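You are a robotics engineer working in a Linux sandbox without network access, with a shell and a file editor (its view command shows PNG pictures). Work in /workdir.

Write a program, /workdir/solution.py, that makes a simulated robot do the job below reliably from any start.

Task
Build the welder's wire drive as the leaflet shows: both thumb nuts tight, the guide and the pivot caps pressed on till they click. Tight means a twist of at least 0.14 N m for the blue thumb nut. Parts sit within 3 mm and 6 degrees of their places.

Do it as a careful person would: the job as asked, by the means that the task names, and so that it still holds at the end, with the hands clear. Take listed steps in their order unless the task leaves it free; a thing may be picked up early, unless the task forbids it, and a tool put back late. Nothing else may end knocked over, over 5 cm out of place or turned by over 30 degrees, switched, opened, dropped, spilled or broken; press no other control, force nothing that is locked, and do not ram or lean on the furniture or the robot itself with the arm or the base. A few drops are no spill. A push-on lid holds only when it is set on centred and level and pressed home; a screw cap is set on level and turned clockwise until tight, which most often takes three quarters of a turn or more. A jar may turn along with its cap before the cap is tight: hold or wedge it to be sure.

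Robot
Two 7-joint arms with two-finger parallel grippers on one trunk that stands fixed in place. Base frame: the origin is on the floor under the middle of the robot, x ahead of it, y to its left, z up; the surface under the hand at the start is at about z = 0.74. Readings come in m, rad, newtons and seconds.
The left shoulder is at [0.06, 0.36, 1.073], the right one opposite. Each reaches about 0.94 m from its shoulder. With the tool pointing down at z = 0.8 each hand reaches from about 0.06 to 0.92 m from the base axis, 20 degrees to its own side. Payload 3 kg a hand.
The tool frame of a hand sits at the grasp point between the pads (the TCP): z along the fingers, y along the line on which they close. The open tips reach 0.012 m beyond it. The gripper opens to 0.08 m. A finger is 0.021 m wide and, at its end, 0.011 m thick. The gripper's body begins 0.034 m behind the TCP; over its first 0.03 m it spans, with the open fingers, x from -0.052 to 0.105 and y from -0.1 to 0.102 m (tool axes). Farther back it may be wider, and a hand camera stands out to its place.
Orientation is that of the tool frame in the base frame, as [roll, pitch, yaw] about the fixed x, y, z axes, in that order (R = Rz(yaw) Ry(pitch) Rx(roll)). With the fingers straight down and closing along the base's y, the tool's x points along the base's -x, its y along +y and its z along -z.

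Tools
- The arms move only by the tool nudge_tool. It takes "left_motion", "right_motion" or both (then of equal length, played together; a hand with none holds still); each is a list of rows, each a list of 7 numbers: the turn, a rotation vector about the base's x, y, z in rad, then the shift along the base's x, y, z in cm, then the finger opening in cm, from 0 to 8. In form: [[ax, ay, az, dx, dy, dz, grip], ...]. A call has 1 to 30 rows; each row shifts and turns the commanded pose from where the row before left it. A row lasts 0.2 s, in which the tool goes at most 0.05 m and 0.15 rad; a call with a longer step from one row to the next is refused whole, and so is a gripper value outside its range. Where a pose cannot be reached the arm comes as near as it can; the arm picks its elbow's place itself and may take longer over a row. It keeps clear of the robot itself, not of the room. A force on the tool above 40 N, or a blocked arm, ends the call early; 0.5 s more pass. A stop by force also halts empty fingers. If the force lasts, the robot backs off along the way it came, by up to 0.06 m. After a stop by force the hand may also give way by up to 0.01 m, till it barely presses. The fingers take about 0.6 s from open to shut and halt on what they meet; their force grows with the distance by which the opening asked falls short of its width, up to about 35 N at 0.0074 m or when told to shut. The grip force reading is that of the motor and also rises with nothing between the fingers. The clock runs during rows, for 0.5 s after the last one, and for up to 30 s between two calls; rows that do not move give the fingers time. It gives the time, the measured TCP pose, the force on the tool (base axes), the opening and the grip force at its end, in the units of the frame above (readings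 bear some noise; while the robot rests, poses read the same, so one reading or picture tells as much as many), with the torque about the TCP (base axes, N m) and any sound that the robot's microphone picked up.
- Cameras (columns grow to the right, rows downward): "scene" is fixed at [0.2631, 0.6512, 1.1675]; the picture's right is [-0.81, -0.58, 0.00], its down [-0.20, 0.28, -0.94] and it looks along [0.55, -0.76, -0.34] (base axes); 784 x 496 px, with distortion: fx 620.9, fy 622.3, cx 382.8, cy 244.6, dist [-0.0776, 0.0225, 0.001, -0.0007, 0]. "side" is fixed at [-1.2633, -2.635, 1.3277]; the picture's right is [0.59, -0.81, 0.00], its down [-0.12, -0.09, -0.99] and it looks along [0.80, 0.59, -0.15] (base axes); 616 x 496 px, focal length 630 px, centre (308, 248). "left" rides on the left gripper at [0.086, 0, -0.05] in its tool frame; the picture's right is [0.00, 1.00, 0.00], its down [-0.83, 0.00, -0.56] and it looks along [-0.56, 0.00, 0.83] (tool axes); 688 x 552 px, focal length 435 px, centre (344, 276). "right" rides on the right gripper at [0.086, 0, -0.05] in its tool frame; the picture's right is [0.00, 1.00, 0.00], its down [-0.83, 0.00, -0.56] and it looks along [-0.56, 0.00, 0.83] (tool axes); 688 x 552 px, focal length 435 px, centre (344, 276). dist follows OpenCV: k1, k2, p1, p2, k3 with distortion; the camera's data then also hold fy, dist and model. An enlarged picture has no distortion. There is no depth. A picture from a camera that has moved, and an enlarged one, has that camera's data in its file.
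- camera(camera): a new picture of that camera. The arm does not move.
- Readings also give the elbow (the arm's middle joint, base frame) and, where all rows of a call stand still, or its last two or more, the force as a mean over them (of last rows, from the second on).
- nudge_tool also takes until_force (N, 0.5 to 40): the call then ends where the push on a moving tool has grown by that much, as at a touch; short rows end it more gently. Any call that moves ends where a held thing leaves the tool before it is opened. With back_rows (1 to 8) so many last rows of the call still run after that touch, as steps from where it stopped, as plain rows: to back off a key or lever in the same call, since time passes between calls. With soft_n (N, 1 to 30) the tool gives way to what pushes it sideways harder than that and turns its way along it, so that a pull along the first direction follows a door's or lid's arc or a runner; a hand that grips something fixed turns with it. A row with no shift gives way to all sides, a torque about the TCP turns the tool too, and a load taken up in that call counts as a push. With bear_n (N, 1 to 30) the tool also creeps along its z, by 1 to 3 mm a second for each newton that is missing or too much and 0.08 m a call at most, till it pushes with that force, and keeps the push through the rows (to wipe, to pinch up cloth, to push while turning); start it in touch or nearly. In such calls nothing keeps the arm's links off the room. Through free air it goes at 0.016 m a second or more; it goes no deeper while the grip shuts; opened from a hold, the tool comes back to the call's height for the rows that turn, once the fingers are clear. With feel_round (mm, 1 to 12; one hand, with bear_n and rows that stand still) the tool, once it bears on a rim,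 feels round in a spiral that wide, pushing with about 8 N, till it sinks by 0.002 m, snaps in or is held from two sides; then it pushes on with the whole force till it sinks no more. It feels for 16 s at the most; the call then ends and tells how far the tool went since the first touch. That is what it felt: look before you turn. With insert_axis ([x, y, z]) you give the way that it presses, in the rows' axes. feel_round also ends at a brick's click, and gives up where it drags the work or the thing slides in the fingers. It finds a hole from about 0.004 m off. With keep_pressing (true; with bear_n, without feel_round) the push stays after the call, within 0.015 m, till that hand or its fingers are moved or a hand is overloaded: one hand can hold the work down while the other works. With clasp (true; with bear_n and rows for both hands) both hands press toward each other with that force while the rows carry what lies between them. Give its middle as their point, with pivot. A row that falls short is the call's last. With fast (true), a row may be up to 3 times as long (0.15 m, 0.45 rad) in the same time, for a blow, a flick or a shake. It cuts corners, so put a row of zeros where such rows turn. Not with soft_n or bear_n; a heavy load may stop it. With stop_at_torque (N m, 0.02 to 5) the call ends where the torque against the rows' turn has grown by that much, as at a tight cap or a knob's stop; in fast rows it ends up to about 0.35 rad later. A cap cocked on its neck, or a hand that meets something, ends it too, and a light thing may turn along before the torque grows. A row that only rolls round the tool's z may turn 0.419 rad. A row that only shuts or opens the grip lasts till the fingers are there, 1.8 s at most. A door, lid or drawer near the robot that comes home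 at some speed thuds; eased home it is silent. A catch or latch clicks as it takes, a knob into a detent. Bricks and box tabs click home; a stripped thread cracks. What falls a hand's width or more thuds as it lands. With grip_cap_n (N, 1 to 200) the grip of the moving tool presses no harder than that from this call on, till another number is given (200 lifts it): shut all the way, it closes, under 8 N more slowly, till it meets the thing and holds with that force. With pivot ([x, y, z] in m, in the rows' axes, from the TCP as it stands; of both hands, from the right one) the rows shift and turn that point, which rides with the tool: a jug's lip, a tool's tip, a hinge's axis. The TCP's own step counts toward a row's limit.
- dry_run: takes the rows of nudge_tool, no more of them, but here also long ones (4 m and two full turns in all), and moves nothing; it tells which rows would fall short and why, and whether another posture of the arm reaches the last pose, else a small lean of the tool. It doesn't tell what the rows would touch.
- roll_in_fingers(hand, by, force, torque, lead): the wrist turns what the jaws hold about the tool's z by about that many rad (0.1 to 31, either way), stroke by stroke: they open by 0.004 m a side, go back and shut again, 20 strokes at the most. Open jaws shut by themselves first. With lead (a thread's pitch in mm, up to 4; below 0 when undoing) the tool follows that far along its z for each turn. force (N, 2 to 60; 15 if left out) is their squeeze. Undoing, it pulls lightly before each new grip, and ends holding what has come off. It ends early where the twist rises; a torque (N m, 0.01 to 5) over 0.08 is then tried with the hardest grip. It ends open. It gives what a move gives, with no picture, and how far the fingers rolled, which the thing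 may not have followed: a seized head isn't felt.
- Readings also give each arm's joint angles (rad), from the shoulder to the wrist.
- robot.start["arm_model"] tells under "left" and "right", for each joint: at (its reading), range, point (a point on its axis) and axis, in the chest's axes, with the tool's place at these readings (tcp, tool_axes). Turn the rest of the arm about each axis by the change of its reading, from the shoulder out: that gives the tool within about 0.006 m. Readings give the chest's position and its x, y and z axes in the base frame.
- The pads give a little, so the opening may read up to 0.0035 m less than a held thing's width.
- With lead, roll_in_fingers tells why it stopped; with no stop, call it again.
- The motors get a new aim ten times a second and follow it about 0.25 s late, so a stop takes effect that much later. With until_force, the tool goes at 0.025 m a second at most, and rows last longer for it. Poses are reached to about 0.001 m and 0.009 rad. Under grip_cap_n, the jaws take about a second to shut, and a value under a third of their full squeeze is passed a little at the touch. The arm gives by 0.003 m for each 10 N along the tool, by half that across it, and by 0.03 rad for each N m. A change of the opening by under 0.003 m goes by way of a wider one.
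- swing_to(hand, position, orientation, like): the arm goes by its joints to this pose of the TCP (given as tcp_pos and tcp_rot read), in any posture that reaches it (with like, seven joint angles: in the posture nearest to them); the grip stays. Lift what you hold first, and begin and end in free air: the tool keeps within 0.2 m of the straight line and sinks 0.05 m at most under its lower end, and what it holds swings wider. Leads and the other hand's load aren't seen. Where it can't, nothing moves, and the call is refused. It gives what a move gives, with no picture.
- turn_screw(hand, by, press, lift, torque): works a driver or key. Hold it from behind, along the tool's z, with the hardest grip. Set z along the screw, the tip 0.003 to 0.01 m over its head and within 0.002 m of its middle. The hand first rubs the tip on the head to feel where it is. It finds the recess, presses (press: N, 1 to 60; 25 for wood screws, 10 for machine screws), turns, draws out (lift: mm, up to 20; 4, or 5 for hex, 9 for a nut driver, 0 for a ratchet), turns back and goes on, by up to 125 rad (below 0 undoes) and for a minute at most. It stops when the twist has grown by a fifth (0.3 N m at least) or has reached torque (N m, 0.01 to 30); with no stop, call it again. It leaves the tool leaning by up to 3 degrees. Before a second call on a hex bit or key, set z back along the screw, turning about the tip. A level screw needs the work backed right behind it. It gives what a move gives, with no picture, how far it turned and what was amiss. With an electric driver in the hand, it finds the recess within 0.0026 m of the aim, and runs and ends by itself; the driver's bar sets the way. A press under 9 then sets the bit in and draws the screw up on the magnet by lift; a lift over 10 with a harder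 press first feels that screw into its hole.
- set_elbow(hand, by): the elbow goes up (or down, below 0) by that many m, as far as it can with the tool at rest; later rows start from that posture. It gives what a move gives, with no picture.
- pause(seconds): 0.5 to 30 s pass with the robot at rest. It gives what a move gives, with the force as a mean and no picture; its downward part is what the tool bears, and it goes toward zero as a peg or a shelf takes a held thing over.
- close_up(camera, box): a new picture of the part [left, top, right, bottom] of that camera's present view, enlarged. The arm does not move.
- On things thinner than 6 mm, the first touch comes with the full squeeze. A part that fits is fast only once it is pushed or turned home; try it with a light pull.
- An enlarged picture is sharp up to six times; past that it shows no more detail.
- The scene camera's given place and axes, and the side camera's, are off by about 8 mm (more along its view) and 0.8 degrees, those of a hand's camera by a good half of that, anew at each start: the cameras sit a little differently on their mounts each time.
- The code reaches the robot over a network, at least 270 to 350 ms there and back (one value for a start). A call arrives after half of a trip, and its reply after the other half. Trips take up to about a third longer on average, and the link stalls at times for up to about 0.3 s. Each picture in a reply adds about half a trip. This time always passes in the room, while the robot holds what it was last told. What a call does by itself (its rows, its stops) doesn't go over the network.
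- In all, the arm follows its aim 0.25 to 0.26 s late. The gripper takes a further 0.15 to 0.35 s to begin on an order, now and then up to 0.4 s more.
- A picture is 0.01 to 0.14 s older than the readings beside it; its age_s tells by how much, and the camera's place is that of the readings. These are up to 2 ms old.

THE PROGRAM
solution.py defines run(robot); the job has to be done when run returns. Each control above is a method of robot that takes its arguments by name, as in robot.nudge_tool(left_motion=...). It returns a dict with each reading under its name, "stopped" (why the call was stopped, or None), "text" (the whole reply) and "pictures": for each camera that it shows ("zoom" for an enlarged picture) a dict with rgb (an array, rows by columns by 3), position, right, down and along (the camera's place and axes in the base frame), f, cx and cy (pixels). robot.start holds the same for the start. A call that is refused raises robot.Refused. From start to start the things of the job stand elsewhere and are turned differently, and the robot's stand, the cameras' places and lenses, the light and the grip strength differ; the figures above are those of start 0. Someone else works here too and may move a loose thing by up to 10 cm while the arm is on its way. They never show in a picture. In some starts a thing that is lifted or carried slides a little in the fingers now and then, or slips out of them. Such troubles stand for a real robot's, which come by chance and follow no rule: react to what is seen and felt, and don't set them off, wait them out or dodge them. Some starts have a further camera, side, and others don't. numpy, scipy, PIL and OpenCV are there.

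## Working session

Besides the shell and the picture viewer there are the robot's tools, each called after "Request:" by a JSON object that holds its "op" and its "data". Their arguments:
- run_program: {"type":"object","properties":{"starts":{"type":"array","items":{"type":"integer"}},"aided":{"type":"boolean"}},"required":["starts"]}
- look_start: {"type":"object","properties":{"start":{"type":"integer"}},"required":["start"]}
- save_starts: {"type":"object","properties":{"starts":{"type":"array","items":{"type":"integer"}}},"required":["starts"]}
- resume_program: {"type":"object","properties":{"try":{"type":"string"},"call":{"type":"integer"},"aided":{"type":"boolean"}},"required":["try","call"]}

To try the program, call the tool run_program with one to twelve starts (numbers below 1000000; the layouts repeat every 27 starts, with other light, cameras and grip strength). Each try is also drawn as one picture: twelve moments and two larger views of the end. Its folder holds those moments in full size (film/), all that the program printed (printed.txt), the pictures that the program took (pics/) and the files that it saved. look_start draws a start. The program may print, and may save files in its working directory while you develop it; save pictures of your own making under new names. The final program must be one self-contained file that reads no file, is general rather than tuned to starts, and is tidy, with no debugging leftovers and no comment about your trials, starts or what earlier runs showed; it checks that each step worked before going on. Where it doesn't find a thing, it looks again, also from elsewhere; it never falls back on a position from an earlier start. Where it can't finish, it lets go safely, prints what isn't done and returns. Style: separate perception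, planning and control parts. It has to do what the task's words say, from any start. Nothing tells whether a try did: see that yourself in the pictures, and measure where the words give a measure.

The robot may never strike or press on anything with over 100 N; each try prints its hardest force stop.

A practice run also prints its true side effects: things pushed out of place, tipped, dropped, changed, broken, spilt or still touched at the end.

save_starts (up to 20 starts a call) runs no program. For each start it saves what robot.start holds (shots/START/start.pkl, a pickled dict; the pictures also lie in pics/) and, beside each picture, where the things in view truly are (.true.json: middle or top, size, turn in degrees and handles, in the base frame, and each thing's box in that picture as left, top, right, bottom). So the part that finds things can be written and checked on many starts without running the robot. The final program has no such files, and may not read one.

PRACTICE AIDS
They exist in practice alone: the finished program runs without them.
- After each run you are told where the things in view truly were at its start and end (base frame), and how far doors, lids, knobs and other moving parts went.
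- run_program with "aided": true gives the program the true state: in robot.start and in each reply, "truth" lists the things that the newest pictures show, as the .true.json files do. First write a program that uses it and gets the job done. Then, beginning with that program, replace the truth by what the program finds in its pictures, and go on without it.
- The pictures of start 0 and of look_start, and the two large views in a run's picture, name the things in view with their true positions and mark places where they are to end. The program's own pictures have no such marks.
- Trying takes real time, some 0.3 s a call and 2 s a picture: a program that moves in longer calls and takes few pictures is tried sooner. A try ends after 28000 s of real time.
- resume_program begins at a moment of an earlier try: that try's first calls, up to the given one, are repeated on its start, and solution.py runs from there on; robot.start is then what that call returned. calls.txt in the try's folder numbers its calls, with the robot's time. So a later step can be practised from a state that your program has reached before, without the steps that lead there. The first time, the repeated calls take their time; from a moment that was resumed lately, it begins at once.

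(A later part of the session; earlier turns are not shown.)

```bash
cd /workdir && cat src/c_plan.py src/d_control.py
```

```text
# ======================================================================================
# Planning
# ======================================================================================

REACH_MARGIN = 7 * MM
LEAST_CLEARANCE, GOOD_CLEARANCE = 1.2 * MM, 5 * MM
LEANS = np.array([0, -4, 4, -8, 8, -12, 12, -16, 16, -20, 20, -24, -28, -32, -36, -40]) * DEG
STAGING_COST = 1.6
LONGEST_PULL = 35 * MM
CARRY_MARGIN = 13 * MM
STEEPEST_LEAN, TIPPING_ROOM = -60 * DEG, 20 * MM
TIPPING_YAWS = {"left": np.array([-120, -100, -140]) * DEG, "right": np.array([120, 100, 140]) * DEG}


def bearing(side, point):
    offset = point - SHOULDER[side]
    return np.arctan2(offset[1], offset[0])


def yaw_limits(side, point):
    return bearing(side, point) + np.array(YAW_RANGE[side]) + [0.25, -0.25]


def reach_to_spare(side, pose):
    """By how much the arm is short of its full stretch in this pose."""
    along = pose.axes[:, 2]
    flange = pose.pos - WRIST_TO_TCP * along - SHOULDER[side]
    axial = flange @ along
    return ARM_LENGTH - np.hypot(axial, norm(flange - axial * along) - WRIST_OFFSET)


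def within_reach(side, pose, margin):
    """The pose, drawn toward the shoulder as far as the arm needs."""
    inward = rot_z(bearing(side, pose.pos))[:, 0] * -1
    for _ in range(3):
        pose = pose.shifted(inward * max(0.0, margin - reach_to_spare(side, pose)))
    return pose


def viewpoint(side, point, distance, turn, lean):
    """A pose in which the hand's camera looks at the point; `turn` counts from the arm's bearing."""
    pose = ToolPose(np.zeros(3), np.clip(bearing(side, point) + turn, *yaw_limits(side, point)), lean)
    return within_reach(side, pose.shifted(point - pose.axes @ (CAMERA_AT + distance * CAMERA_ALONG)), 0.02)


def park_pose(side):
    return ToolPose(SHOULDER[side] + [0.42, np.sign(SHOULDER[side][1]) * 0.05, -0.09])


def can_work(side, pose):
    """Whether the arm reaches this pose, and stays clear of the other one at rest."""
    other = park_pose("right" if side == "left" else "left").pos
    hand = np.array([pose.pos, pose.pos - WRIST_TO_TCP * pose.axes[:, 2]])
    return reach_to_spare(side, pose) > REACH_MARGIN and norm((hand - other) * LEVEL).min() > 0.24


@cache
def hand_bars(opening):
    """The fingers and the gripper's body as bars along the closing line, which is always level:
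    rows of (x, y, z, half length) in the tool frame."""
    fingers = [(x, sign * (opening + thickness) / 2, z, thickness / 2) for z, thickness in FINGER_PROFILE
               for x in np.linspace(-FINGER_HALF_WIDTH, FINGER_HALF_WIDTH, 5) for sign in (-1, 1)]
    body = [(x, 0, z, half) for half, corners in BODY_PROFILES for start, end in zip(corners, corners[1:])
            for x, z in np.linspace(start, end, int(norm(np.subtract(end, start)) / (7 * MM)) + 2)]
    return np.array(fingers + body)


def bars_beside(pose, bars, obstacles):
    """The level gap between each bar of a hand and each cylinder, and the bars' middles."""
    middles = pose.pos + bars[:, :3] @ pose.axes.T
    across, along, _ = np.abs(pose.local(middles)[:, None] - pose.local(obstacles[:, :3])).transpose(2, 0, 1)
    return np.hypot(across, np.maximum(along - bars[:, 3:], 0.0)) - obstacles[:, 3], middles


def clearance(pose, bars, obstacles):
    """The least gap between a hand and upright cylinders that it comes down on from above.
    Heights are known better than places, so a gap in height counts for more."""
    beside, middles = bars_beside(pose, bars, obstacles)
    return np.maximum(beside, 2.5 * (middles[:, 2:] - obstacles[:, 2])).min(initial=1.0)


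def bars_ahead(pose, bars):
    """How far ahead of the robot each bar of a hand reaches."""
    return pose.pos[0] + bars[:, :3] @ pose.axes[0] + bars[:, 3] * abs(pose.axes[0, 1])


def grip_pose(part_pose, grip, yaw, lean):
    """The hand's pose that holds the part this way. A leaning finger has its lowest corner at
    the grip's height, near the part's middle."""
    pose = ToolPose(part_pose.place(grip.middle + (grip.tips + FINGER_HALF_WIDTH * abs(np.sin(lean))) * UP), yaw, lean)
    return pose.shifted(rot_z(yaw)[:, 0] * 7 * MM * np.sin(lean) - TIP * pose.axes[:, 2])


def grip_options(side, bench, obstacles, part_pose, grip, lean):
    """The free and reachable poses of a hand on a part at this pose, each with a cost that grows as it
    comes near obstacles, out beyond the far edge of the work, or close to a pose that has failed."""
    low, high = yaw_limits(side, part_pose.pos)
    step, phase = (10 * DEG, 0.0) if grip.angle is None else (np.pi, part_pose.yaw + grip.angle + grip.askew)
    hand, far_edge = hand_bars(grip.opening), bench.far_edge
    near = obstacles[(norm(obstacles[:, :2] - part_pose.pos[:2]) < 0.15 + obstacles[:, 3])
                     & (obstacles[:, 2] > part_pose.pos[2] + 0.5 * MM)]
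    options = []
    for yaw in phase + step * np.arange(np.ceil((low - phase) / step), np.floor((high - phase) / step) + 1):
        pose = grip_pose(part_pose, grip, yaw, lean)
        if can_work(side, pose) and (gap := clearance(pose, hand, near)) > LEAST_CLEARANCE:
            options.append((pose, max(0.0, GOOD_CLEARANCE - gap) / (2 * MM) + 3 * bench.failures_at(pose)
                            + max(0.0, bars_ahead(pose, hand).max() - far_edge) / (40 * MM)))
    return options


@dataclass
class Transfer:
    """How a hand takes a part from one pose to another, which may be its seat. A fallen part that
    is tipped up on the way has no target pose."""
    cost: float
    part: Part
    side: str
    grip: Grip
    pick: ToolPose
    place: ToolPose
    target: Pose | None
    to_seat: bool


def plan_transfer(side, bench, part, source, target, exact, limit=np.inf):
    """The best way, cheaper than the limit, for a hand to take the part from the source pose to the
    target; or None. Only grips that don't turn the part are `exact` enough for a seat."""
    kind, obstacles, best = part.kind, bench.obstacles(but=part), None
    released = target.raised(SEATED if exact and kind is GEAR else 0.0)  # the hand just clears the tall pins
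    for lean, (rank, grip) in product(LEANS, enumerate(kind.grips)):
        base = abs(lean) / (8 * DEG) * ({ROLL: 1.6, NUT: 2.5}.get(kind, 1) if exact else 1)
        base += 2 * (rank > 0) + abs(grip.askew) / (15 * DEG)
        if base > limit or (exact and grip.askew):
            continue
        picks = grip_options(side, bench, obstacles, source, grip, lean)
        places = grip_options(side, bench, obstacles, released, replace(grip, askew=0.0), lean) if picks else []
        for (pick_pose, pick_cost), (place, place_cost) in product(picks, places):
            turn = place.yaw - pick_pose.yaw
            if not kind.period or abs(wrap(source.yaw + grip.askew + turn - target.yaw, kind.period)) < DEG:
                cost = base + pick_cost + place_cost + 0.1 * abs(turn) + style_cost(side, kind, target, place)
                if cost < limit:
                    best, limit = Transfer(cost, part, side, grip, pick_pose, place, target, exact), cost
    return best


def style_cost(side, kind, target, place):
    """An arm is best held with its roller under the camera, and a nut with the wrist wound back."""
    if kind is ARM:
        return 0.5 * (1 + np.cos(place.yaw - target.yaw))
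    if kind is NUT:
        return 0.3 * (yaw_limits(side, target.pos)[1] - place.yaw)
    return 0.1 * abs(place.yaw - bearing(side, target.pos))


def free_spots(bench, part, count=8):
    """Level places with room for the part and a hand, the best for both arms first."""
    spots = bench.spots(12 * MM, 0.0)
    spots = spots[spots[:, 2] < bench.plate.pos[2] - MM]
    obstacles = bench.obstacles(but=part)
    gaps = norm(spots[:, None, :2] - obstacles[:, :2]) - obstacles[:, 3]
    room = np.where(obstacles[:, 2] > spots[:, None, 2] + MM, gaps, 1.0).min(axis=1)
    to_edge, size = bench.to_board_edge(spots), part.kind.radius
    stretch = sum(np.maximum(0.0, norm(spots[:, :2] - shoulder[:2]) - 0.77) for shoulder in SHOULDER.values())
    merit = np.minimum(room - size, 22 * MM) + 0.3 * np.minimum(to_edge - size, 15 * MM) - 0.6 * stretch
    merit -= 6 * MM * (spots[:, 2] < bench.board.pos[2] - MM)
    merit[(room < size + 4 * MM) | (to_edge < size + 2 * MM)] = -np.inf
    chosen = []
    while len(chosen) < count and merit.max() > -np.inf:
        chosen.append(spots[merit.argmax()])
        merit[norm(spots - chosen[-1]) < 25 * MM] = -np.inf
    return chosen


def poses_at(spot, kind):
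    yaws = np.arange(0, max(kind.period, 1e-3), 30 * DEG)
    return [Pose(spot - rot_z(yaw) @ kind.middle, yaw) for yaw in yaws]


def tipping_picks(bench, kind, source, obstacles):
    """The ways to take a fallen part, as (side, grip, pose, cost). A hand that has to turn it
    comes with its camera toward the part's top."""
    turn_up = kind.fall.turn_up
    leans = np.array([20, 10, 0] if turn_up else [20, 10, 0, -10, -20, -30]) * DEG
    for side, (rank, grip), lean in product(SHOULDER, enumerate(kind.grips), leans):
        for pose, cost in grip_options(side, bench, obstacles, source, grip, lean):
            if not turn_up or (np.cos(pose.yaw - source.yaw) < -0.5 and lean - turn_up >= STEEPEST_LEAN):
                too_steep = max(0.0, LEANS.min() - lean + turn_up)
                yield side, grip, pose, cost + rank + abs(lean) / (16 * DEG) + too_steep / (8 * DEG)


def plan_tipping(bench, part, source, limit):
    """The best way, cheaper than the limit, to tip a fallen part up: a hand takes it from the source
    pose and leans over backward at a free spot."""
    kind, obstacles = part.kind, bench.obstacles(but=part)
    picks = sorted(tipping_picks(bench, kind, source, obstacles), key=lambda way: way[3])
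    balls, spots, best = placed_bulk(kind.bulk, source), free_spots(bench, part) if picks else [], None
    for (side, grip, pick_pose, pick_cost), (rank, spot) in product(picks, enumerate(spots)):
        held, hand = (balls[:, :3] - balls[:, 3:] * UP - pick_pose.pos) @ pick_pose.axes, hand_bars(grip.opening)
        for turn in TIPPING_YAWS[side] if pick_cost + 0.1 * rank < limit else ():
            place = ToolPose(spot, bearing(side, spot) + turn, pick_pose.lean - kind.fall.turn_up)
            centres = held @ place.axes.T
            place = place.shifted(-np.r_[centres[:, :2].mean(axis=0), (centres[:, 2] - balls[:, 3]).min()])
            poses = (place, replace(place.raised(TIPPING_ROOM), lean=pick_pose.lean))
            gap = min(clearance(pose, hand, np.r_[obstacles, [[*spot[:2], bench.table_z, 1.0]]]) for pose in poses)
            cost = pick_cost + 0.1 * rank + 0.1 * abs(place.yaw - pick_pose.yaw)
            cost += max(0.0, 2 * GOOD_CLEARANCE - gap) / (4 * MM)
            if cost < limit and gap > GOOD_CLEARANCE and all(can_work(side, pose) for pose in poses):
                best, limit = Transfer(cost, part, side, grip, pick_pose, place, None, False), cost
    return best


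def plan_next_move(builder, bench, seat, parts):
    """The next transfer that brings one of the parts toward this seat: the builder's own to the seat,
    one that tips a fallen part up, or one to a spot that suits these better. None if there is no way."""
    def plan_onward(part, source, limit):
        if part.kind.fall:
            return plan_tipping(bench, part, source, limit)
        return plan_transfer(builder, bench, part, source, seat.on(bench.plate), True, limit)

    best, least = None, np.inf
    for part in parts:
        best = plan_onward(part, part.pose, least) or best
        least = best.cost if best else least
    for part in parts if least > STAGING_COST else ():
        for rank, spot in enumerate(free_spots(bench, part)):
            for pose in poses_at(spot, part.kind) if rank < 3 or best is None else ():
                cost = STAGING_COST + 0.2 * rank
                onward = plan_onward(part, pose, least - cost)
                for side in SHOULDER if onward else ():
                    limit = (least - cost - onward.cost) / 0.4
                    if staging := plan_transfer(side, bench, part, part.pose, pose, False, limit):
                        best, least = staging, cost + onward.cost + 0.4 * staging.cost
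    return best


def plan_route(bench, kind, start, goal):
    """Where a carried part had best turn its way, so that it passes over few things and edges."""
    things = np.concatenate([placed_bulk(PLATE_BULK, bench.plate), *(part.bulk for part in bench.loose)])

    def risk(one, other):
        points = np.linspace(one, other, 24)
        gaps = (norm(points[:, None, :2] - things[:, :2]) - things[:, 3]).min(axis=1)
        over = np.clip(1 - (np.stack([gaps, bench.to_board_edge(points)]) - kind.radius) / (15 * MM), 0, 1)
        return norm((other - one)[:2]) * (1 + [4, 2] @ over).mean()

    return min([(start + goal) / 2, *bench.spots(25 * MM, 30 * MM)], key=lambda via: risk(start, via) + risk(via, goal))


def passing_height(bench, hold, pose):
    """The least height at which a hand and its part pass over what stands near this pose.
    Behind the work, where the leaflet stands, they keep higher."""
    part, hand, obstacles = hold.part_at(pose), hand_bars(hold.grip.width), bench.obstacles()
    bulk = placed_bulk(hold.kind.bulk, part)
    beside, middles = bars_beside(pose, hand, obstacles)
    gaps = np.r_[beside, norm(bulk[:, None, :2] - obstacles[:, :2]) - bulk[:, 3:] - obstacles[:, 3]]
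    ahead = np.r_[bars_ahead(pose, hand), bulk[:, 0]]
    floor = np.maximum(bench.board.pos[2], bench.table_z + 1.5 * np.minimum(ahead - bench.far_edge, 0.1))
    tops = np.maximum(((gaps < CARRY_MARGIN) * obstacles[:, 2]).max(axis=1), floor)
    return pose.pos[2] + (tops - np.r_[middles[:, 2], np.full(len(bulk), part.pos[2])]).max() + CARRY_MARGIN


def plan_carry(side, bench, hold, start, goal):
    """A hand's poses from over one pose to over another. They keep the part low, so that its fall is
    short if it slips."""
    ends = [hold.part_at(pose).place(hold.kind.middle) for pose in (start, goal)]
    via = plan_route(bench, hold.kind, *ends)
    lengths = np.cumsum([0, norm((via - ends[0])[:2]), norm((ends[1] - via)[:2])]) + [0, MM, 2 * MM]
    count = int(np.ceil(max(lengths[-1] / (20 * MM), abs(goal.yaw - start.yaw) / TURN_STEP)))
    poses = []
    for share in np.linspace(0, 1, 2 * count + 1):
        pose = start.blend(goal, share)
        middle = [np.interp(share * lengths[-1], lengths, values) for values in zip(ends[0], via, ends[1])]
        onto_route = (middle - hold.part_at(pose).place(hold.kind.middle)) * LEVEL
        poses.append(within_reach(side, pose.shifted(onto_route), 2 * MM))
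    heights = maximum_filter1d([passing_height(bench, hold, pose) for pose in poses], 5)
    return [pose.raised(height - pose.pos[2]) for pose, height in zip(poses[::2], heights[::2])]


def plan_pull(side, bench):
    """The hand's pose on a shaft, and the shift that brings all seats within the reach of an
    upright hand; None if they are already, or if the plate can't be drawn nearer."""
    plate = bench.plate
    upright = [grip_pose(seat.on(plate), seat.kind.grips[0], 0, 0) for seat in SEATS]
    lack = REACH_MARGIN - min(reach_to_spare(side, pose) for pose in upright)
    shift = -min(lack + 8 * MM, LONGEST_PULL) * rot_z(bearing(side, plate.pos))[:, 0]
    others = np.concatenate([placed_bulk(BOARD_BULK, bench.board), *(part.bulk for part in bench.loose)])
    if lack < 0 or gap_between(placed_bulk(PLATE_BULK, Pose(plate.pos + shift, plate.yaw)), others) < 10 * MM:
        return None
    options = [(cost + abs(lean) / (8 * DEG) + abs(np.cos(pose.yaw - bearing(side, plate.pos))), pose)
               for seat, lean in product(SEATS[:2], LEANS[:7])
               for pose, cost in grip_options(side, bench, bench.obstacles(), seat.on(plate), SHAFT_GRIP, lean)]
    return (min(options, key=lambda option: option[0])[1], shift) if options else None


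def turning_range(side, axis, grip, lean, obstacles):
    """The widest span of yaws (high, low) through which a hand can turn a part on this axis."""
    hand, spans = hand_bars(grip.opening), [[]]
    for yaw in np.arange(*yaw_limits(side, axis.pos)[::-1], -5 * DEG):
        pose = grip_pose(axis, grip, yaw, lean)
        if can_work(side, pose) and clearance(pose, hand, obstacles) > LEAST_CLEARANCE:
            spans[-1].append(yaw)
        else:
            spans.append([])
    span = max(spans, key=len) or [0.0]
    return span[0], span[-1]


# ======================================================================================
# Control
# ======================================================================================

STILL = [(np.zeros(3), np.zeros(3))]


class Setback(Exception):
    """A step went wrong in a way that a new look and a new try may mend."""


class Hand:
    """One arm with its gripper and camera."""

    def __init__(self, robot, side):
        self.robot, self.side = robot, side
        self.mount, self.bias = np.zeros(6), np.zeros(3)
        self.reply = robot.start
        self.hold = self.last_seen = self.last_sound = self.popped_at = None
        self.opening_asked = FULL_OPEN
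        self.aim_pos, self.aim_axes = self.pos, self.axes

    # ---- readings

    def reading(self, name):
        return self.reply[f"{self.side}_{name}"]

    @property
    def pos(self):
        return self.reading("tcp_pos") + self.bias

    @property
    def axes(self):
        return Rotation.from_euler("xyz", self.reading("tcp_rot")).as_matrix()

    @property
    def opening(self):
        return self.reading("opening")

    @property
    def pose(self):
        axes, middle = self.axes, yaw_limits(self.side, self.pos).mean()
        return ToolPose(self.pos, middle + wrap(np.arctan2(-axes[0, 1], axes[1, 1]) - middle), np.arcsin(-axes[2, 0]))

    @property
    def clicked(self):
        return self.last_sound in ("snap", "click")

    def holds(self, grip):
        return -4 * MM < self.opening - grip.width < 2 * MM

    def listen(self, reply):
        """Notes the last sound of a catch, and where the hand was when a part that it doesn't hold popped off."""
        heard = " ".join(line for line in reply["text"].splitlines() if line.startswith("heard"))
        for sound in re.findall("snap|click|pop", heard):
            self.last_sound = sound
            if sound == "pop" and not (self.hold and self.hold.kind in SNAPPING):
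                self.popped_at = self.pos

    # ---- moves

    def play(self, rows, **options):
        """Runs rows of (turn, shift), keeps track of the arm's aim, and gives the reason of a stop."""
        motion = [np.r_[turn, 100 * shift, 100 * self.opening_asked].tolist() for turn, shift in rows]
        try:
            self.reply = self.robot.nudge_tool(**{f"{self.side}_motion": motion}, **options)
        except self.robot.Refused as refusal:
            raise Setback(f"a move of the {self.side} hand was refused: {refusal}") from refusal
        self.listen(self.reply)
        for turn, shift in rows:
            self.aim_pos = self.aim_pos + shift
            self.aim_axes = Rotation.from_rotvec(turn).as_matrix() @ self.aim_axes
        lag = Rotation.from_matrix(self.axes @ self.aim_axes.T).as_rotvec()
        note("play", self, options, (self.pos - self.aim_pos) / MM)
        yielded = self.reply["stopped"] or {"bear_n", "soft_n"} & set(options) or norm(self.pos - self.aim_pos) > 8 * MM
        self.aim_pos = self.aim_pos + (1.0 if yielded else 0.3) * (self.pos - self.aim_pos)
        self.aim_axes = Rotation.from_rotvec((1.0 if yielded else 0.5) * lag).as_matrix() @ self.aim_axes
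        return self.reply["stopped"]

    def run_rows(self, rows, **options):
        for first in range(0, len(rows), 30):
            if self.play(rows[first:first + 30], **options):
                return self.reply["stopped"]
        return None

    def rows_through(self, legs):
        """Rows through the legs of a path, each a (pose, longest step)."""
        rows, start = [], replace(self.pose, pos=self.aim_pos)
        pos, axes = self.aim_pos, self.aim_axes
        for goal, step in legs:
            turn = np.hypot(goal.yaw - start.yaw, goal.lean - start.lean)
            count = int(max(np.ceil(norm(goal.pos - start.pos) / step), np.ceil(turn / TURN_STEP - 1e-6)))
            for k in range(1, count + 1):
                pose = within_reach(self.side, start.blend(goal, k / count), 2 * MM)
                rows.append((Rotation.from_matrix(pose.axes @ axes.T).as_rotvec(), pose.pos - pos))
                pos, axes = pose.pos, pose.axes
            start = goal
        return rows

    def follow(self, legs, settle=0, **options):
        """Goes along a path; gives the reason if it was stopped on the way."""
        return self.run_rows(self.rows_through(legs) + STILL * settle, **options)

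    def go_along(self, legs):
        """Goes through free air and comes to rest."""
        stop = self.follow(legs, settle=2)
        if stop:
            raise Setback(f"the {self.side} hand was stopped on its way: {stop}")

    def travel(self, goal, height, opening=None):
        """Rises to the height, goes across and comes down to the goal."""
        legs = [(goal.at_least(height), 38 * MM)] + [(goal, 38 * MM)] * int(goal.pos[2] < height)
        if self.pose.lean < LEANS.min() - DEG:
            legs.insert(0, (replace(self.pose.at_least(height), lean=0.0), 20 * MM))
        if self.pos[2] < height - 8 * MM:
            legs.insert(0, (self.pose.at_least(height), 20 * MM))
        if opening is not None:
            self.opening_asked = opening
        self.go_along(legs)

    def lower(self, goal, force, slow):
        """Comes straight down on the goal, the last stretch slowly; tells whether it met something."""
        line = goal.at_least(self.aim_pos[2] - 2 * MM)
        return bool(self.follow([(line, 5 * MM), (goal.raised(min(slow, line.pos[2] - goal.pos[2])), 5 * MM),
                                 (goal, 1.6 * MM)], until_force=force))

    def work_down(self, goal, swing, force):
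        """Presses on toward the goal, while it turns to and fro by this angle."""
        heights = np.arange(self.aim_pos[2] - goal.pos[2], 0, -1.6 * MM)[1:]
        legs = [(replace(goal.raised(height), yaw=goal.yaw + swing * (-1) ** k), 2 * MM)
                for k, height in enumerate(heights)]
        self.follow([*legs, (goal, 2 * MM)], until_force=force)

    def lift(self, height, force):
        """Goes straight up, gently; tells whether something held it back."""
        return bool(self.follow([(replace(self.pose, pos=self.aim_pos + height * UP), 4 * MM)], until_force=force))

    def twist(self, angle, lead, settle=0, **options):
        """Turns about the vertical and rises by the lead for each turn; gives the reason of a stop."""
        upright = abs(self.pose.lean) < 2 * DEG
        count = int(np.ceil(abs(angle) / (ROLL_STEP if upright else TURN_STEP)))
        rows = [(angle / count * (-self.axes[:, 2] if upright else UP), angle / count * lead / (2 * np.pi) * UP)]
        return self.run_rows(rows * count + STILL * settle, **options)

    def set_opening(self, opening):
        self.opening_asked = opening
        self.play(STILL)

    def ease_off(self):
        """Takes the push off what the hand bears on, so that it won't sink when it lets go."""
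        push = self.reading("contact_force")[2]
        if push > 2:
            self.play([(np.zeros(3), ARM_GIVE * push * UP)])

    # ---- pictures

    def developed(self, reply, name):
        """The view in a reply. The camera's place in it also corrects the readings of the hand's place."""
        self.listen(reply)
        picture = reply["pictures"][name]
        change = picture["position"] - self.axes @ CAMERA_AT - self.pos
        self.bias, self.aim_pos = self.bias + change, self.aim_pos + change
        return View(picture, self.mount)

    def look(self):
        return self.developed(self.robot.camera(camera=self.side), self.side)

    def zoom(self, point, radius):
        """An enlarged picture of a ball round this point."""
        whole = self.robot.start["pictures"][self.side]
        size = np.array(whole["rgb"].shape[1::-1])
        camera = np.column_stack([[0, 1, 0], np.cross(CAMERA_ALONG, [0, 1, 0]), CAMERA_ALONG])
        q = (self.axes.T @ (point - self.pos) - CAMERA_AT) @ camera - self.mount[:3]
        middle = np.array([whole["cx"], whole["cy"]]) + whole["f"] * q[:2] / q[2]
        part = size * np.clip(2 * whole["f"] * radius * norm(q) / q[2] ** 2 / size[1], 1 / 6, 0.95)
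        corner = np.clip(middle - part / 2, 0, size - part)
        box = [int(round(v)) for v in (*corner, *(corner + part))]
        return self.developed(self.robot.close_up(camera=self.side, box=box), "zoom")

    def zoom_on(self, kind, pose, margin):
        return self.zoom(pose.place(kind.middle + 0.8 * kind.height * UP), kind.radius + margin)
```

```bash
cd /workdir && sed -n 1,300p src/e_job.py
```

```text
# ======================================================================================
# The job
# ======================================================================================

# Viewpoints as (distance, turn from the arm's bearing, lean).
PLATE_VIEWS = ((0.28, 0, 0), (0.21, 80, 0), (0.24, -50, 0), (0.20, -115, -10), (0.27, -180, -30), (0.22, -180, -5))
BOARD_VIEWS = ((0.34, 0, -12), (0.23, -70, 0), (0.23, 85, 0), (0.26, 175, -25))
EXAMINING_VIEWS = ((70, 0), (0, -28), (-70, 0))
SEARCH_POINTS = ((0.72, 0.26), (0.72, 0.08), (0.72, 0.42), (0.62, 0.2), (0.82, 0.2))
FARTHEST_PART = 0.92
NUT_TORQUE = 0.2
MESHING_SWING = 11 * DEG
MOST_TRIES = 14


class Job:
    def __init__(self, robot):
        self.robot = robot
        self.hands = {side: Hand(robot, side) for side in SHOULDER}
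        self.builder = self.helper = self.at_work = self.bench = None

    @property
    def travel_z(self):
        return (self.bench.plate.pos[2] if self.bench else TABLE_Z + PLATE_HEIGHT) + 96 * MM

    def hands_nearest(self, point):
        return sorted(self.hands.values(), key=lambda hand: norm(SHOULDER[hand.side] - point))

    def go(self, hand, pose, opening=None):
        """Takes a hand over a pose, once the other one is out of its way."""
        for other in self.hands.values():
            if other is not hand and norm(other.pos - park_pose(other.side).pos) > 0.03:
                other.travel(park_pose(other.side), self.travel_z)
        self.at_work = hand
        hand.travel(pose.at_least(self.travel_z), self.travel_z, opening)

    def view_of(self, hand, point, distance, turn, lean):
        self.go(hand, viewpoint(hand.side, point, distance, turn * DEG, lean * DEG))
        return hand.look()

    def views_round(self, sides):
        """Pictures of the table from one place after another."""
        for x, y in SEARCH_POINTS:
            for side in sides:
                point = np.array([x, y * np.sign(SHOULDER[side][1]), TABLE_Z])
                yield self.view_of(self.hands[side], point, 0.38, 0, -10)

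    def first_views(self, sides):
        for side in sides:
            yield View(self.robot.start["pictures"][side], self.hands[side].mount)
        yield from self.views_round(sides)

    # ---- finding things

    def survey_plate(self):
        """Finds the plate, and calibrates the camera of the hand that is nearer to it."""
        z = TABLE_Z + PLATE_HEIGHT
        for view in self.first_views(("left", "right")):
            plate, _ = find_plate(view, z, [], 9 * MM)
            if plate is None:
                continue
            self.builder, self.helper = self.hands_nearest(plate.pos)
            sightings = []
            for place in PLATE_VIEWS:
                view = self.view_of(self.builder, plate.pos, *place)
                seen, screws = find_plate(view, z, [], 12 * MM)
                if seen and norm(seen.pos - plate.pos) > 25 * MM:
                    plate, sightings = seen, []
                sightings += [(view.picture, screws)] * bool(seen)
            if len(sightings) >= 4:
                mount, plate, residual = calibrate_on_plate(sightings, plate)
                note("calibrated", mount[:3] / MM, mount[3:] / DEG, plate.pos / MM, plate.yaw / DEG, residual)
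                if residual < 0.6:
                    self.builder.mount, self.bench = mount, Bench(plate)
                    return
        raise Setback("the drive plate wasn't found")

    def survey_board(self):
        """Finds the board with its parts, and calibrates the helper's camera on them."""
        z, bench = self.bench.table_z + BOARD_HEIGHT, self.bench
        for view in self.first_views((self.helper.side, self.builder.side)):
            board, _ = find_board(view, z)
            for _ in range(3 if board else 0):
                view = self.view_of(self.helper, board.pos, *BOARD_VIEWS[0])
                bench.board, whole = find_board(view, z)
                board = bench.board or board
                if whole:
                    parts = find_parts(view, grid_round(board.pos, 0.17, 1.2 * MM), bench.unfitted())
                    views = [view] + [self.view_of(self.helper, board.pos, *place) for place in BOARD_VIEWS[1:]]
                    mount, residual = calibrate_on_parts([view.picture for view in views], parts)
                    note("calibrated", mount[:3] / MM, mount[3:] / DEG, len(parts), residual)
                    if residual < 0.8:
                        self.helper.mount = mount
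                        for view in views[::3]:
                            self.take_stock(View(view.picture, mount), untouched=True)
                        return
        raise Setback("the parts board wasn't found")

    def take_stock(self, view, untouched=False):
        """Brings the list of loose parts up to date with what this picture shows. A part that turns
        up off the board, or may have fallen over, is looked at from close by."""
        bench = self.bench
        board, whole = find_board(view, bench.board.pos[2])
        if whole and (untouched or norm(board.pos - bench.board.pos) > 15 * MM):
            bench.board = board
        places = bench.on_surface(grid_round(bench.corners().mean(axis=0), 0.38, 1.2 * MM))
        distance = np.minimum(*(norm(places[:, :2] - shoulder[:2]) for shoulder in SHOULDER.values()))
        places = places[(distance < FARTHEST_PART) & (places[:, 0] < bench.far_edge + 50 * MM)]
        fitted = [Part(seat.kind, seat.on(bench.plate)) for seat in bench.fitted]
        seen = find_parts(view, places, bench.unfitted(), fitted)
        unseen = [known for known in bench.loose if not any(known.is_at(part) for part in seen)]
        for part in seen:
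            may_lie = not untouched and any(kind.standing is part.kind for kind in FALLEN)
            if not bench.knows(part) and (may_lie or abs(part.pose.pos[2] - bench.board.pos[2]) > MM):
                part = self.examine(part)
            if part:
                bench.enter(part, unseen)
        fallen = [kind for kind in FALLEN if kind.standing in bench.missing() and not untouched]
        for part in find_parts(view, places[view.clear_of_fingers(places)], fallen, fitted + bench.loose):
            if part.kind.standing in bench.missing() and (part := self.examine(part)):
                bench.enter(part, [])
        note("stock", bench)

    def examine(self, part):
        """The part as it shows from close by and from three sides, or None if it is none."""
        middle, views = part.pose.place(part.kind.middle), []
        hand = self.hands_nearest(middle)[0]
        for turn, lean in EXAMINING_VIEWS:
            self.go(hand, viewpoint(hand.side, middle, 0.2, turn * DEG, lean * DEG))
            views.append(hand.zoom_on(part.kind, part.pose, 28 * MM))
        return identify(views, [kind for kind in LOOKS if kind.standing is part.kind.standing], middle)

    def search_parts(self):
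        """Looks for the missing parts: first where a hand was last at work, then all over the table."""
        bench, hand = self.bench, self.at_work
        spot = bench.on_surface(hand.pos)
        views = chain((self.view_of(hand, spot, 0.27, turn, 0) for turn in (0, 80)),
                      (self.view_of(self.helper, bench.board.pos, 0.38, *place[1:]) for place in BOARD_VIEWS[:2]),
                      (self.view_of(self.builder, bench.plate.pos, 0.32, *place[1:]) for place in PLATE_VIEWS[:4]),
                      self.views_round([self.builder.side]), self.views_round([self.helper.side]))
        for view in views:
            self.take_stock(view)
            if not bench.missing():
                return

    def measure_plate(self, view):
        """Takes the plate's pose from its screws in this picture; tells whether that could be done."""
        bench = self.bench
        plate, screws = find_plate(view, bench.plate.pos[2], bench.fitted, 1.5 * MM, bench.plate)
        if not plate or (plate_shift(plate, bench.plate) > 6 * MM and len(screws) < 3):
            return False
        note("plate", (plate.pos - bench.plate.pos) / MM, wrap(plate.yaw - bench.plate.yaw) / DEG)
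        bench.plate = plate
        return True

    def follow_plate(self):
        """Measures the plate again from where the builder is, or else from elsewhere."""
        hand, middle = self.builder, self.bench.plate.pos
        views = chain([hand.look()], (self.view_of(hand, middle, far + 0.04, *place) for far, *place in PLATE_VIEWS),
                      self.views_round([hand.side]))
        if not any(self.measure_plate(view) for view in views):
            raise Setback("the drive plate isn't where it was")

    def look_for(self, hand, part, strictness):
        """The part's pose as the hand over it sees it; a setback if it has moved."""
        kind, known = part.kind, part.pose
        seen = locate(hand.zoom_on(kind, known, 16 * MM), kind, lookalikes(kind, known), 12 * MM, strictness=strictness)
        if seen and norm(seen.pos - known.pos) < 4 * MM and abs(seen.yaw - known.yaw) < 6 * DEG:
            return seen
        self.bench.loose.remove(part)
        if seen and self.bench.is_on_pin(part):
            self.bench.loose.append(Part(kind, seen))
        raise Setback(f"the {kind.name} isn't where it was")

    # ---- taking and setting down

    def take(self, plan):
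        """Grips a part as planned, after a look from above and another from close by."""
        hand, part, grip = self.hands[plan.side], plan.part, plan.grip
        self.go(hand, plan.pick, grip.opening)
        seen = self.look_for(hand, part, 0.9)
        goal = grip_pose(seen, grip, plan.pick.yaw + seen.yaw - part.pose.yaw, plan.pick.lean)
        part.pose = seen
        self.bench.failed_picks.append(goal)
        if hand.lower(goal.raised(GUIDE.height + 10 * MM - grip.tips), force=5, slow=0):
            self.bench.loose.remove(part)
            raise Setback(f"the hand met something over the {part.kind.name}")
        if not part.kind.fall:
            self.look_for(hand, part, 0.5)
        self.bench.loose.remove(part)
        if hand.lower(goal, force=5, slow=0) and hand.pos[2] > goal.pos[2] + 3 * MM:
            raise Setback(f"the fingers met something beside the {part.kind.name}")
        hand.set_opening(0.0)
        if not hand.holds(grip):
            hand.set_opening(grip.opening)
            raise Setback(f"the {part.kind.name} wasn't gripped well")
        self.bench.failed_picks.pop()
        view = hand.zoom_on(part.kind, seen, 10 * MM)
        hand.hold, hand.last_seen, hand.last_sound = Hold.of(part, grip, hand.pose), (view, hand.pose), None
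        note("hold", hand.hold.within.pos / MM, hand.hold.within.yaw / DEG)

    def check_hold(self, hand):
        """Looks at the held part again, and allows for how far it has slid in the fingers."""
        hold = hand.hold
        if not hand.holds(hold.grip):
            raise Setback(f"the {hold.kind.name} has left the fingers")
        view = hand.zoom_on(hold.kind, hold.part_at(hand.pose), 10 * MM)
        sunk, pitch, match = slide_in_hand(hold, *hand.last_seen, view)
        note("slide", sunk / MM, pitch / DEG, match)
        if abs(sunk) > 0.6 * MM:
            hold.within, hand.last_seen = hold.within.raised(-sunk), (view, hand.pose)
        if match < 0.25 or abs(pitch) > 5 * DEG:
            raise Setback(f"the {hold.kind.name} has turned in the fingers")

    def carry(self, hand, goal):
        """Brings the held part over the place where the hand is to set it down."""
        path = plan_carry(hand.side, self.bench, hand.hold, hand.pose, goal)
        note("path", [int(pose.pos[2] / MM) for pose in path])
        hand.go_along([(path[0], 15 * MM)] + [(pose, 25 * MM) for pose in path[1:]])

    def let_go(self, hand):
        hand.ease_off()
        hand.set_opening(replace(hand.hold.grip, askew=0.0).opening)
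        hand.hold = None
        hand.travel(hand.pose.at_least(self.travel_z), self.travel_z)

    def set_down(self, hand, goal):
        """Lowers the held part till it stands, and lets go of it."""
        hold = hand.hold
        hand.lower(goal.raised(-3 * MM), force=3, slow=12 * MM)
        part = Part(hold.kind, hold.part_at(hand.pose))
        note("set down", (hand.pos - goal.pos) / MM)
        if not self.bench.is_on_pin(part):
            part.pose.pos = self.bench.on_surface(part.pose.pos)
        self.bench.loose.append(part)
        self.let_go(hand)

    def stage(self, plan):
        """Sets a part down where the builder can take it better."""
        hand = self.hands[plan.side]
        self.take(plan)
        self.carry(hand, hand.hold.tool_at(plan.target, plan.place.yaw))
        self.check_hold(hand)
        self.set_down(hand, hand.hold.tool_at(plan.target, plan.place.yaw))

    def tip_up(self, plan):
        """Tips a fallen part back toward its foot and lets go of it; the next look shows how it stands."""
        hand, over = self.hands[plan.side], plan.place.raised(TIPPING_ROOM)
        self.take(plan)
        self.carry(hand, replace(over, lean=plan.pick.lean))
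        hand.go_along([(replace(over, lean=plan.pick.lean), 15 * MM), (over, 15 * MM)])
        hand.lower(plan.place.raised(-5 * MM), force=2.5, slow=15 * MM)
        note("tipped", (hand.pos - plan.place.pos) / MM, hand.pose.lean / DEG)
        self.let_go(hand)

    def empty_hands(self):
        """Puts what a hand still holds back where it was taken from."""
        for hand in self.hands.values():
            if hand.hold and hand.opening > 6 * MM:
                rise = passing_height(self.bench, hand.hold, hand.pose) - hand.pos[2]
                if rise > 5 * MM and hand.lift(rise, force=10):
                    self.bench.loose.append(Part(hand.hold.kind, hand.hold.part_at(hand.pose)))
                    self.let_go(hand)
                else:
                    self.carry(hand, hand.hold.taken_at)
                    self.set_down(hand, hand.hold.taken_at)
            hand.hold = None

    # ---- fitting

    def height(self, seat):
        """How far the held part is over its seat."""
        return self.builder.hold.part_at(self.builder.pose).pos[2] - seat.on(self.bench.plate).pos[2]

    def draw_plate_near(self):
        """Draws the plate by a shaft toward the builder, if some seat is beyond its reach."""
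        hand, bench = self.builder, self.bench
        if plan := plan_pull(hand.side, bench):
            self.go(hand, plan[0], SHAFT_GRIP.opening)
            self.follow_plate()
        if plan := plan_pull(hand.side, bench):
            pose, shift = plan
            note("PULL", pose.pos / MM, pose.yaw / DEG, pose.lean / DEG, shift / MM)
            self.go(hand, pose, SHAFT_GRIP.opening)
            if not hand.lower(pose, force=5, slow=0):
                hand.set_opening(0.0)
                if hand.holds(SHAFT_GRIP):
                    hand.follow([(pose.shifted(shift), 3 * MM)], until_force=33)
                    bench.plate = Pose(bench.plate.pos + (hand.pos - pose.pos) * LEVEL, bench.plate.yaw)
                hand.set_opening(SHAFT_GRIP.opening)
            self.go(hand, hand.pose)
            self.follow_plate()

    def aim_at(self, seat, plan):
        """Brings the held part over its seat, as the plate shows from there; gives the hand's yaw."""
        hand, bench = self.builder, self.bench
        self.carry(hand, hand.hold.tool_at(plan.target, plan.place.yaw))
        view = hand.look()
```

```bash
cd /workdir && sed -n 300,561p src/e_job.py
```

```text
        view = hand.look()
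        note("platescore", plate_score(view, bench.plate, bench.fitted))
        in_place = self.measure_plate(view) or is_plate_at(view, bench.plate, bench.fitted)
        if not in_place or norm(seat.on(bench.plate).pos - plan.target.pos) > 8 * MM:
            self.empty_hands()
            self.go(hand, viewpoint(hand.side, bench.plate.pos, 0.32, 0.0, 0.0))
            self.follow_plate()
            raise Setback("the drive plate has moved")
        self.check_hold(hand)
        return hand.hold.tool_at(seat.on(bench.plate), plan.place.yaw).yaw

    def fit(self, seat, plan):
        """Takes a part and fits it. One that sticks on its pin, or has slipped off over it, is let go and looked at."""
        hand = self.builder
        self.take(plan)
        try:
            self.put_on(seat, self.aim_at(seat, plan))
            finished = True
        except Setback:
            if not self.is_left_at(seat):
                raise
            finished = seat.kind not in FASTENED
        self.let_go(hand)
        self.follow_plate()
        self.check_seat(seat, finished)

    def put_on(self, seat, yaw):
        if seat.kind is NUT:
            self.screw_on(seat, yaw)
        elif seat.kind in SNAPPING:
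            self.slide_on(seat, yaw, seat.pin_length - 2.5 * MM)
            self.snap_in(seat)
        else:
            self.slide_on(seat, yaw, SEATED)

    def is_left_at(self, seat):
        hand = self.builder
        if not hand.hold or norm((hand.hold.part_at(hand.pose).pos - seat.on(self.bench.plate).pos) * LEVEL) > 8 * MM:
            return False
        stuck = seat.kind not in FASTENED and self.height(seat) < seat.pin_length - ENGAGED
        return stuck or not hand.holds(hand.hold.grip)

    def seen_on_pin(self, seat):
        """The pose of a part on this seat's pin, as seen from one side after another; None if there is none."""
        hand, target, pose = self.builder, seat.on(self.bench.plate), None
        for turn in (None, 80, -50):
            if turn:
                self.go(hand, viewpoint(hand.side, target.pos, 0.2, turn * DEG, 0.0))
            seen = find_on_pin(hand.zoom_on(seat.kind, target, 15 * MM), seat, self.bench.plate)
            note("SEEN", seat.kind, seen and (seen.pos - target.pos)[2] / MM, seen and (seen.yaw - target.yaw) / DEG)
            pose = seen or pose
            if seen and is_seated(seen, target):
                break
        return pose

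    def check_seat(self, seat, finished):
        """Sees that a part stays on its seat without the hand. One that is only halfway on counts as loose."""
        bench, pose = self.bench, self.seen_on_pin(seat)
        if pose is None:
            raise Setback(f"the {seat} isn't on its pin")
        if not (finished and is_seated(pose, seat.on(bench.plate))):
            bench.loose.append(Part(seat.kind, pose))
            raise Setback(f"the {seat} isn't down on its seat")
        bench.fitted.append(seat)

    def slide_on(self, seat, yaw, deep_enough):
        """Lowers the held part over its pin. It feels for the pin, or turns the part past what it rests on."""
        hand, kind, target, swing = self.builder, seat.kind, seat.on(self.bench.plate), 0.0

        def is_down():
            return self.height(seat) < deep_enough or hand.clicked

        for attempt in range(8):
            goal = hand.hold.tool_at(replace(target, yaw=target.yaw + swing), yaw).raised(-3 * MM)
            hand.lower(goal, force=4, slow=seat.pin_length + 7 * MM)
            if not is_down() and self.height(seat) < seat.pin_length - ENGAGED:
                note("harder", self.height(seat) / MM)
                hand.work_down(goal, MESHING_SWING * (kind is PINION), force=9)
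            if not hand.holds(hand.hold.grip) or (attempt in (1, 4) and not is_down()):
                self.check_hold(hand)
            height = self.height(seat)
            note("height", height / MM, "off", (hand.hold.part_at(hand.pose).pos - seat.on(self.bench.plate).pos)[:2] / MM)
            if is_down():
                return
            if kind is PINION and height < 13 * MM:
                yaw += MESHING_SWING * (-1) ** attempt
                hand.lift(8 * MM, force=15)
            elif kind is ARM and height < 14 * MM:
                on_stop_pin = height < 9.5 * MM
                swing = np.clip(swing + 3 * DEG * np.sign(seat.x) * (1 if on_stop_pin else -1), -6 * DEG, 6 * DEG)
                hand.lift(5 * MM, force=15)
            else:
                hand.play(STILL * 5, bear_n=10, feel_round=3 + attempt // 2, insert_axis=[0, 0, -1])
                note("height", self.height(seat) / MM, "off", (hand.hold.part_at(hand.pose).pos - seat.on(self.bench.plate).pos)[:2] / MM)
                if is_down():
                    return
                if self.height(seat) < height - 2 * MM:
                    target.pos[:2] = hand.hold.part_at(hand.pose).pos[:2]
                else:
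                    hand.lift(6 * MM, force=15)
        raise Setback(f"the {seat} won't go down")

    def snap_in(self, seat):
        """Presses the held part home and opens the fingers. If it pops off as they open, they grip it again."""
        hand = self.builder
        for _ in range(5):
            self.press_home(seat)
            hand.set_opening(hand.hold.grip.opening)
            if hand.last_sound != "pop":
                return
            hand.set_opening(0.0)
        raise Setback(f"the {seat} won't stay on")

    def press_home(self, seat):
        """Presses harder and harder till the part clicks; without a click it has to stand a light pull."""
        hand = self.builder
        for force in (16, 23, 30):
            if not hand.clicked:
                hand.follow([(hand.pose.raised(-self.height(seat) - 16 * MM), 1.6 * MM)], until_force=force)
                note("pressed", self.height(seat) / MM)
        if not hand.clicked and not (self.height(seat) < SEATED and self.stands_a_pull()):
            raise Setback(f"the {seat} won't click")

    def stands_a_pull(self):
        hand = self.builder
        hand.last_sound = None
        held_back = hand.follow([(hand.pose.raised(5 * MM), 0.3 * MM)], until_force=3)
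        return held_back and hand.holds(hand.hold.grip) and hand.last_sound != "pop"

    def screw_on(self, seat, yaw):
        """Turns the held nut down its stud, stroke by stroke, and tightens it."""
        hand, axis = self.builder, seat.on(self.bench.plate)
        grip, lean, thread = hand.hold.grip, hand.hold.taken_at.lean, seat.pin_length
        hand.lower(hand.hold.tool_at(axis, yaw).raised(thread - 5 * MM), force=3, slow=10 * MM)
        note("height", self.height(seat) / MM, "off", (hand.hold.part_at(hand.pose).pos - axis.pos)[:2] / MM)
        high, low = turning_range(hand.side, axis, grip, lean, self.bench.obstacles())
        note("range", high / DEG, low / DEG)
        turned = 0.0
        while turned * THREAD_PITCH / (2 * np.pi) < 1.7 * thread:
            if not hand.holds(grip):
                raise Setback("the thumb nut has left the fingers")
            start = hand.pose
            stopped = hand.twist(low - start.yaw, THREAD_PITCH, stop_at_torque=0.15, bear_n=3)
            turned += max(start.yaw - hand.pose.yaw, 0.3)
            note("turned", turned / DEG, self.height(seat) / MM, "off", (hand.pos - axis.pos)[:2] / MM)
            if stopped and self.tighten():
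                if turned * THREAD_PITCH / (2 * np.pi) > 0.5 * thread:
                    return
                break
            strain = 0.15 * MM * np.array(hand.reading("contact_force"))
            axis.pos[:2] += 0.6 * (hand.hold.part_at(hand.pose).pos + strain - axis.pos)[:2]
            nut = axis.raised(max(0.0, thread - turned * THREAD_PITCH / (2 * np.pi)))
            self.grip_anew(nut, high)
        self.unscrew(turned, high, low)
        raise Setback(f"the {seat} won't screw down")

    def grip_anew(self, nut, yaw):
        """Opens the fingers, swings the hand round the nut to this yaw and grips it again."""
        hand, hold = self.builder, self.builder.hold
        hand.set_opening(hold.grip.opening)
        goal = grip_pose(nut, hold.grip, yaw, hold.taken_at.lean)
        if abs(goal.lean) < 2 * DEG:
            hand.twist(yaw - hand.pose.yaw, 0.0)
        hand.follow([(goal, 5 * MM)])
        hand.set_opening(0.0)
        hold.within = Hold.of(Part(NUT, nut), hold.grip, hand.pose).within

    def tighten(self):
        """Twists the nut on in small steps; tells whether it comes to bear the full torque at rest."""
        hand, torques = self.builder, []
        for _ in range(30):
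            hand.twist(-0.03, THREAD_PITCH, settle=2)
            torques.append(hand.reading("moment")[2])
            note("torque", torques[-1], hand.pose.yaw / DEG)
            if sum(torques[-3:]) / 3 > NUT_TORQUE or torques[-1] > 1.35 * NUT_TORQUE:
                return True
        return False

    def unscrew(self, angle, high, low):
        """Turns a nut that has jammed back off its stud."""
        hand = self.builder
        for _ in range(int(np.ceil(min(angle, 4 * np.pi) / (high - low))) + 1):
            self.grip_anew(hand.hold.part_at(hand.pose), low)
            hand.twist(high - low, THREAD_PITCH, stop_at_torque=0.5)

    # ---- the whole job

    def next_move(self, seat):
        """The next transfer for this seat. A part that has fallen over, or onto the plate, goes first."""
        bench = self.bench
        parts = [part for part in bench.loose if part.kind.standing is seat.kind]
        astray = [part for part in parts if part.kind.fall or part.pose.pos[2] > bench.plate.pos[2] - MM]
        return (plan_next_move(self.builder.side, bench, seat, astray)
                or plan_next_move(self.builder.side, bench, seat, parts))

    def build(self, seat):
        """Brings a part to its seat; after a setback it looks again and starts anew."""
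        for _ in range(MOST_TRIES):
            try:
                self.empty_hands()
                if self.bench.missing():
                    self.search_parts()
                plan = self.next_move(seat)
                note("PLAN", seat.kind, plan)
                if plan is None:
                    break
                if plan.to_seat:
                    return self.fit(seat, plan)
                if plan.target:
                    self.stage(plan)
                else:
                    self.tip_up(plan)
            except Setback as setback:
                note("SETBACK", setback)
                print("Setback:", setback)
        raise Setback(f"no way was found to fit the {seat}")

    def mind_pop(self):
        """A part that was heard to pop off has to be fitted again."""
        hand, bench = self.builder, self.bench
        snapped = [seat for seat in bench.fitted if seat.kind in SNAPPING]
        if hand.popped_at is not None and snapped:
            seat = min(snapped, key=lambda seat: norm(seat.on(bench.plate).pos - hand.popped_at))
            bench.fitted.remove(seat)
            with suppress(Setback):
                if pose := self.seen_on_pin(seat):
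                    bench.loose.append(Part(seat.kind, pose))
        hand.popped_at = None

    def build_all(self):
        for _ in range(len(SEATS) + 3):
            for seat in self.open_seats()[:1]:
                self.build(seat)
                self.mind_pop()

    def open_seats(self):
        return [seat for seat in SEATS if not self.bench or seat not in self.bench.fitted]

    def stand_clear(self):
        """Sets down what is still held, and takes both hands back from the work."""
        with suppress(Setback):
            self.empty_hands()
        for hand in self.hands.values():
            with suppress(Setback):
                if hand.hold:
                    self.set_down(hand, hand.pose.raised(self.bench.table_z - hand.hold.part_at(hand.pose).pos[2]))
                hand.travel(park_pose(hand.side), self.travel_z)


def run(robot):
    job = Job(robot)
    try:
        job.survey_plate()
        job.survey_board()
        job.draw_plate_near()
        job.build_all()
    except Setback as setback:
        print("Stopped:", setback)
    finally:
        job.stand_clear()
        for seat in job.open_seats():
            print("Not done:", seat)
```

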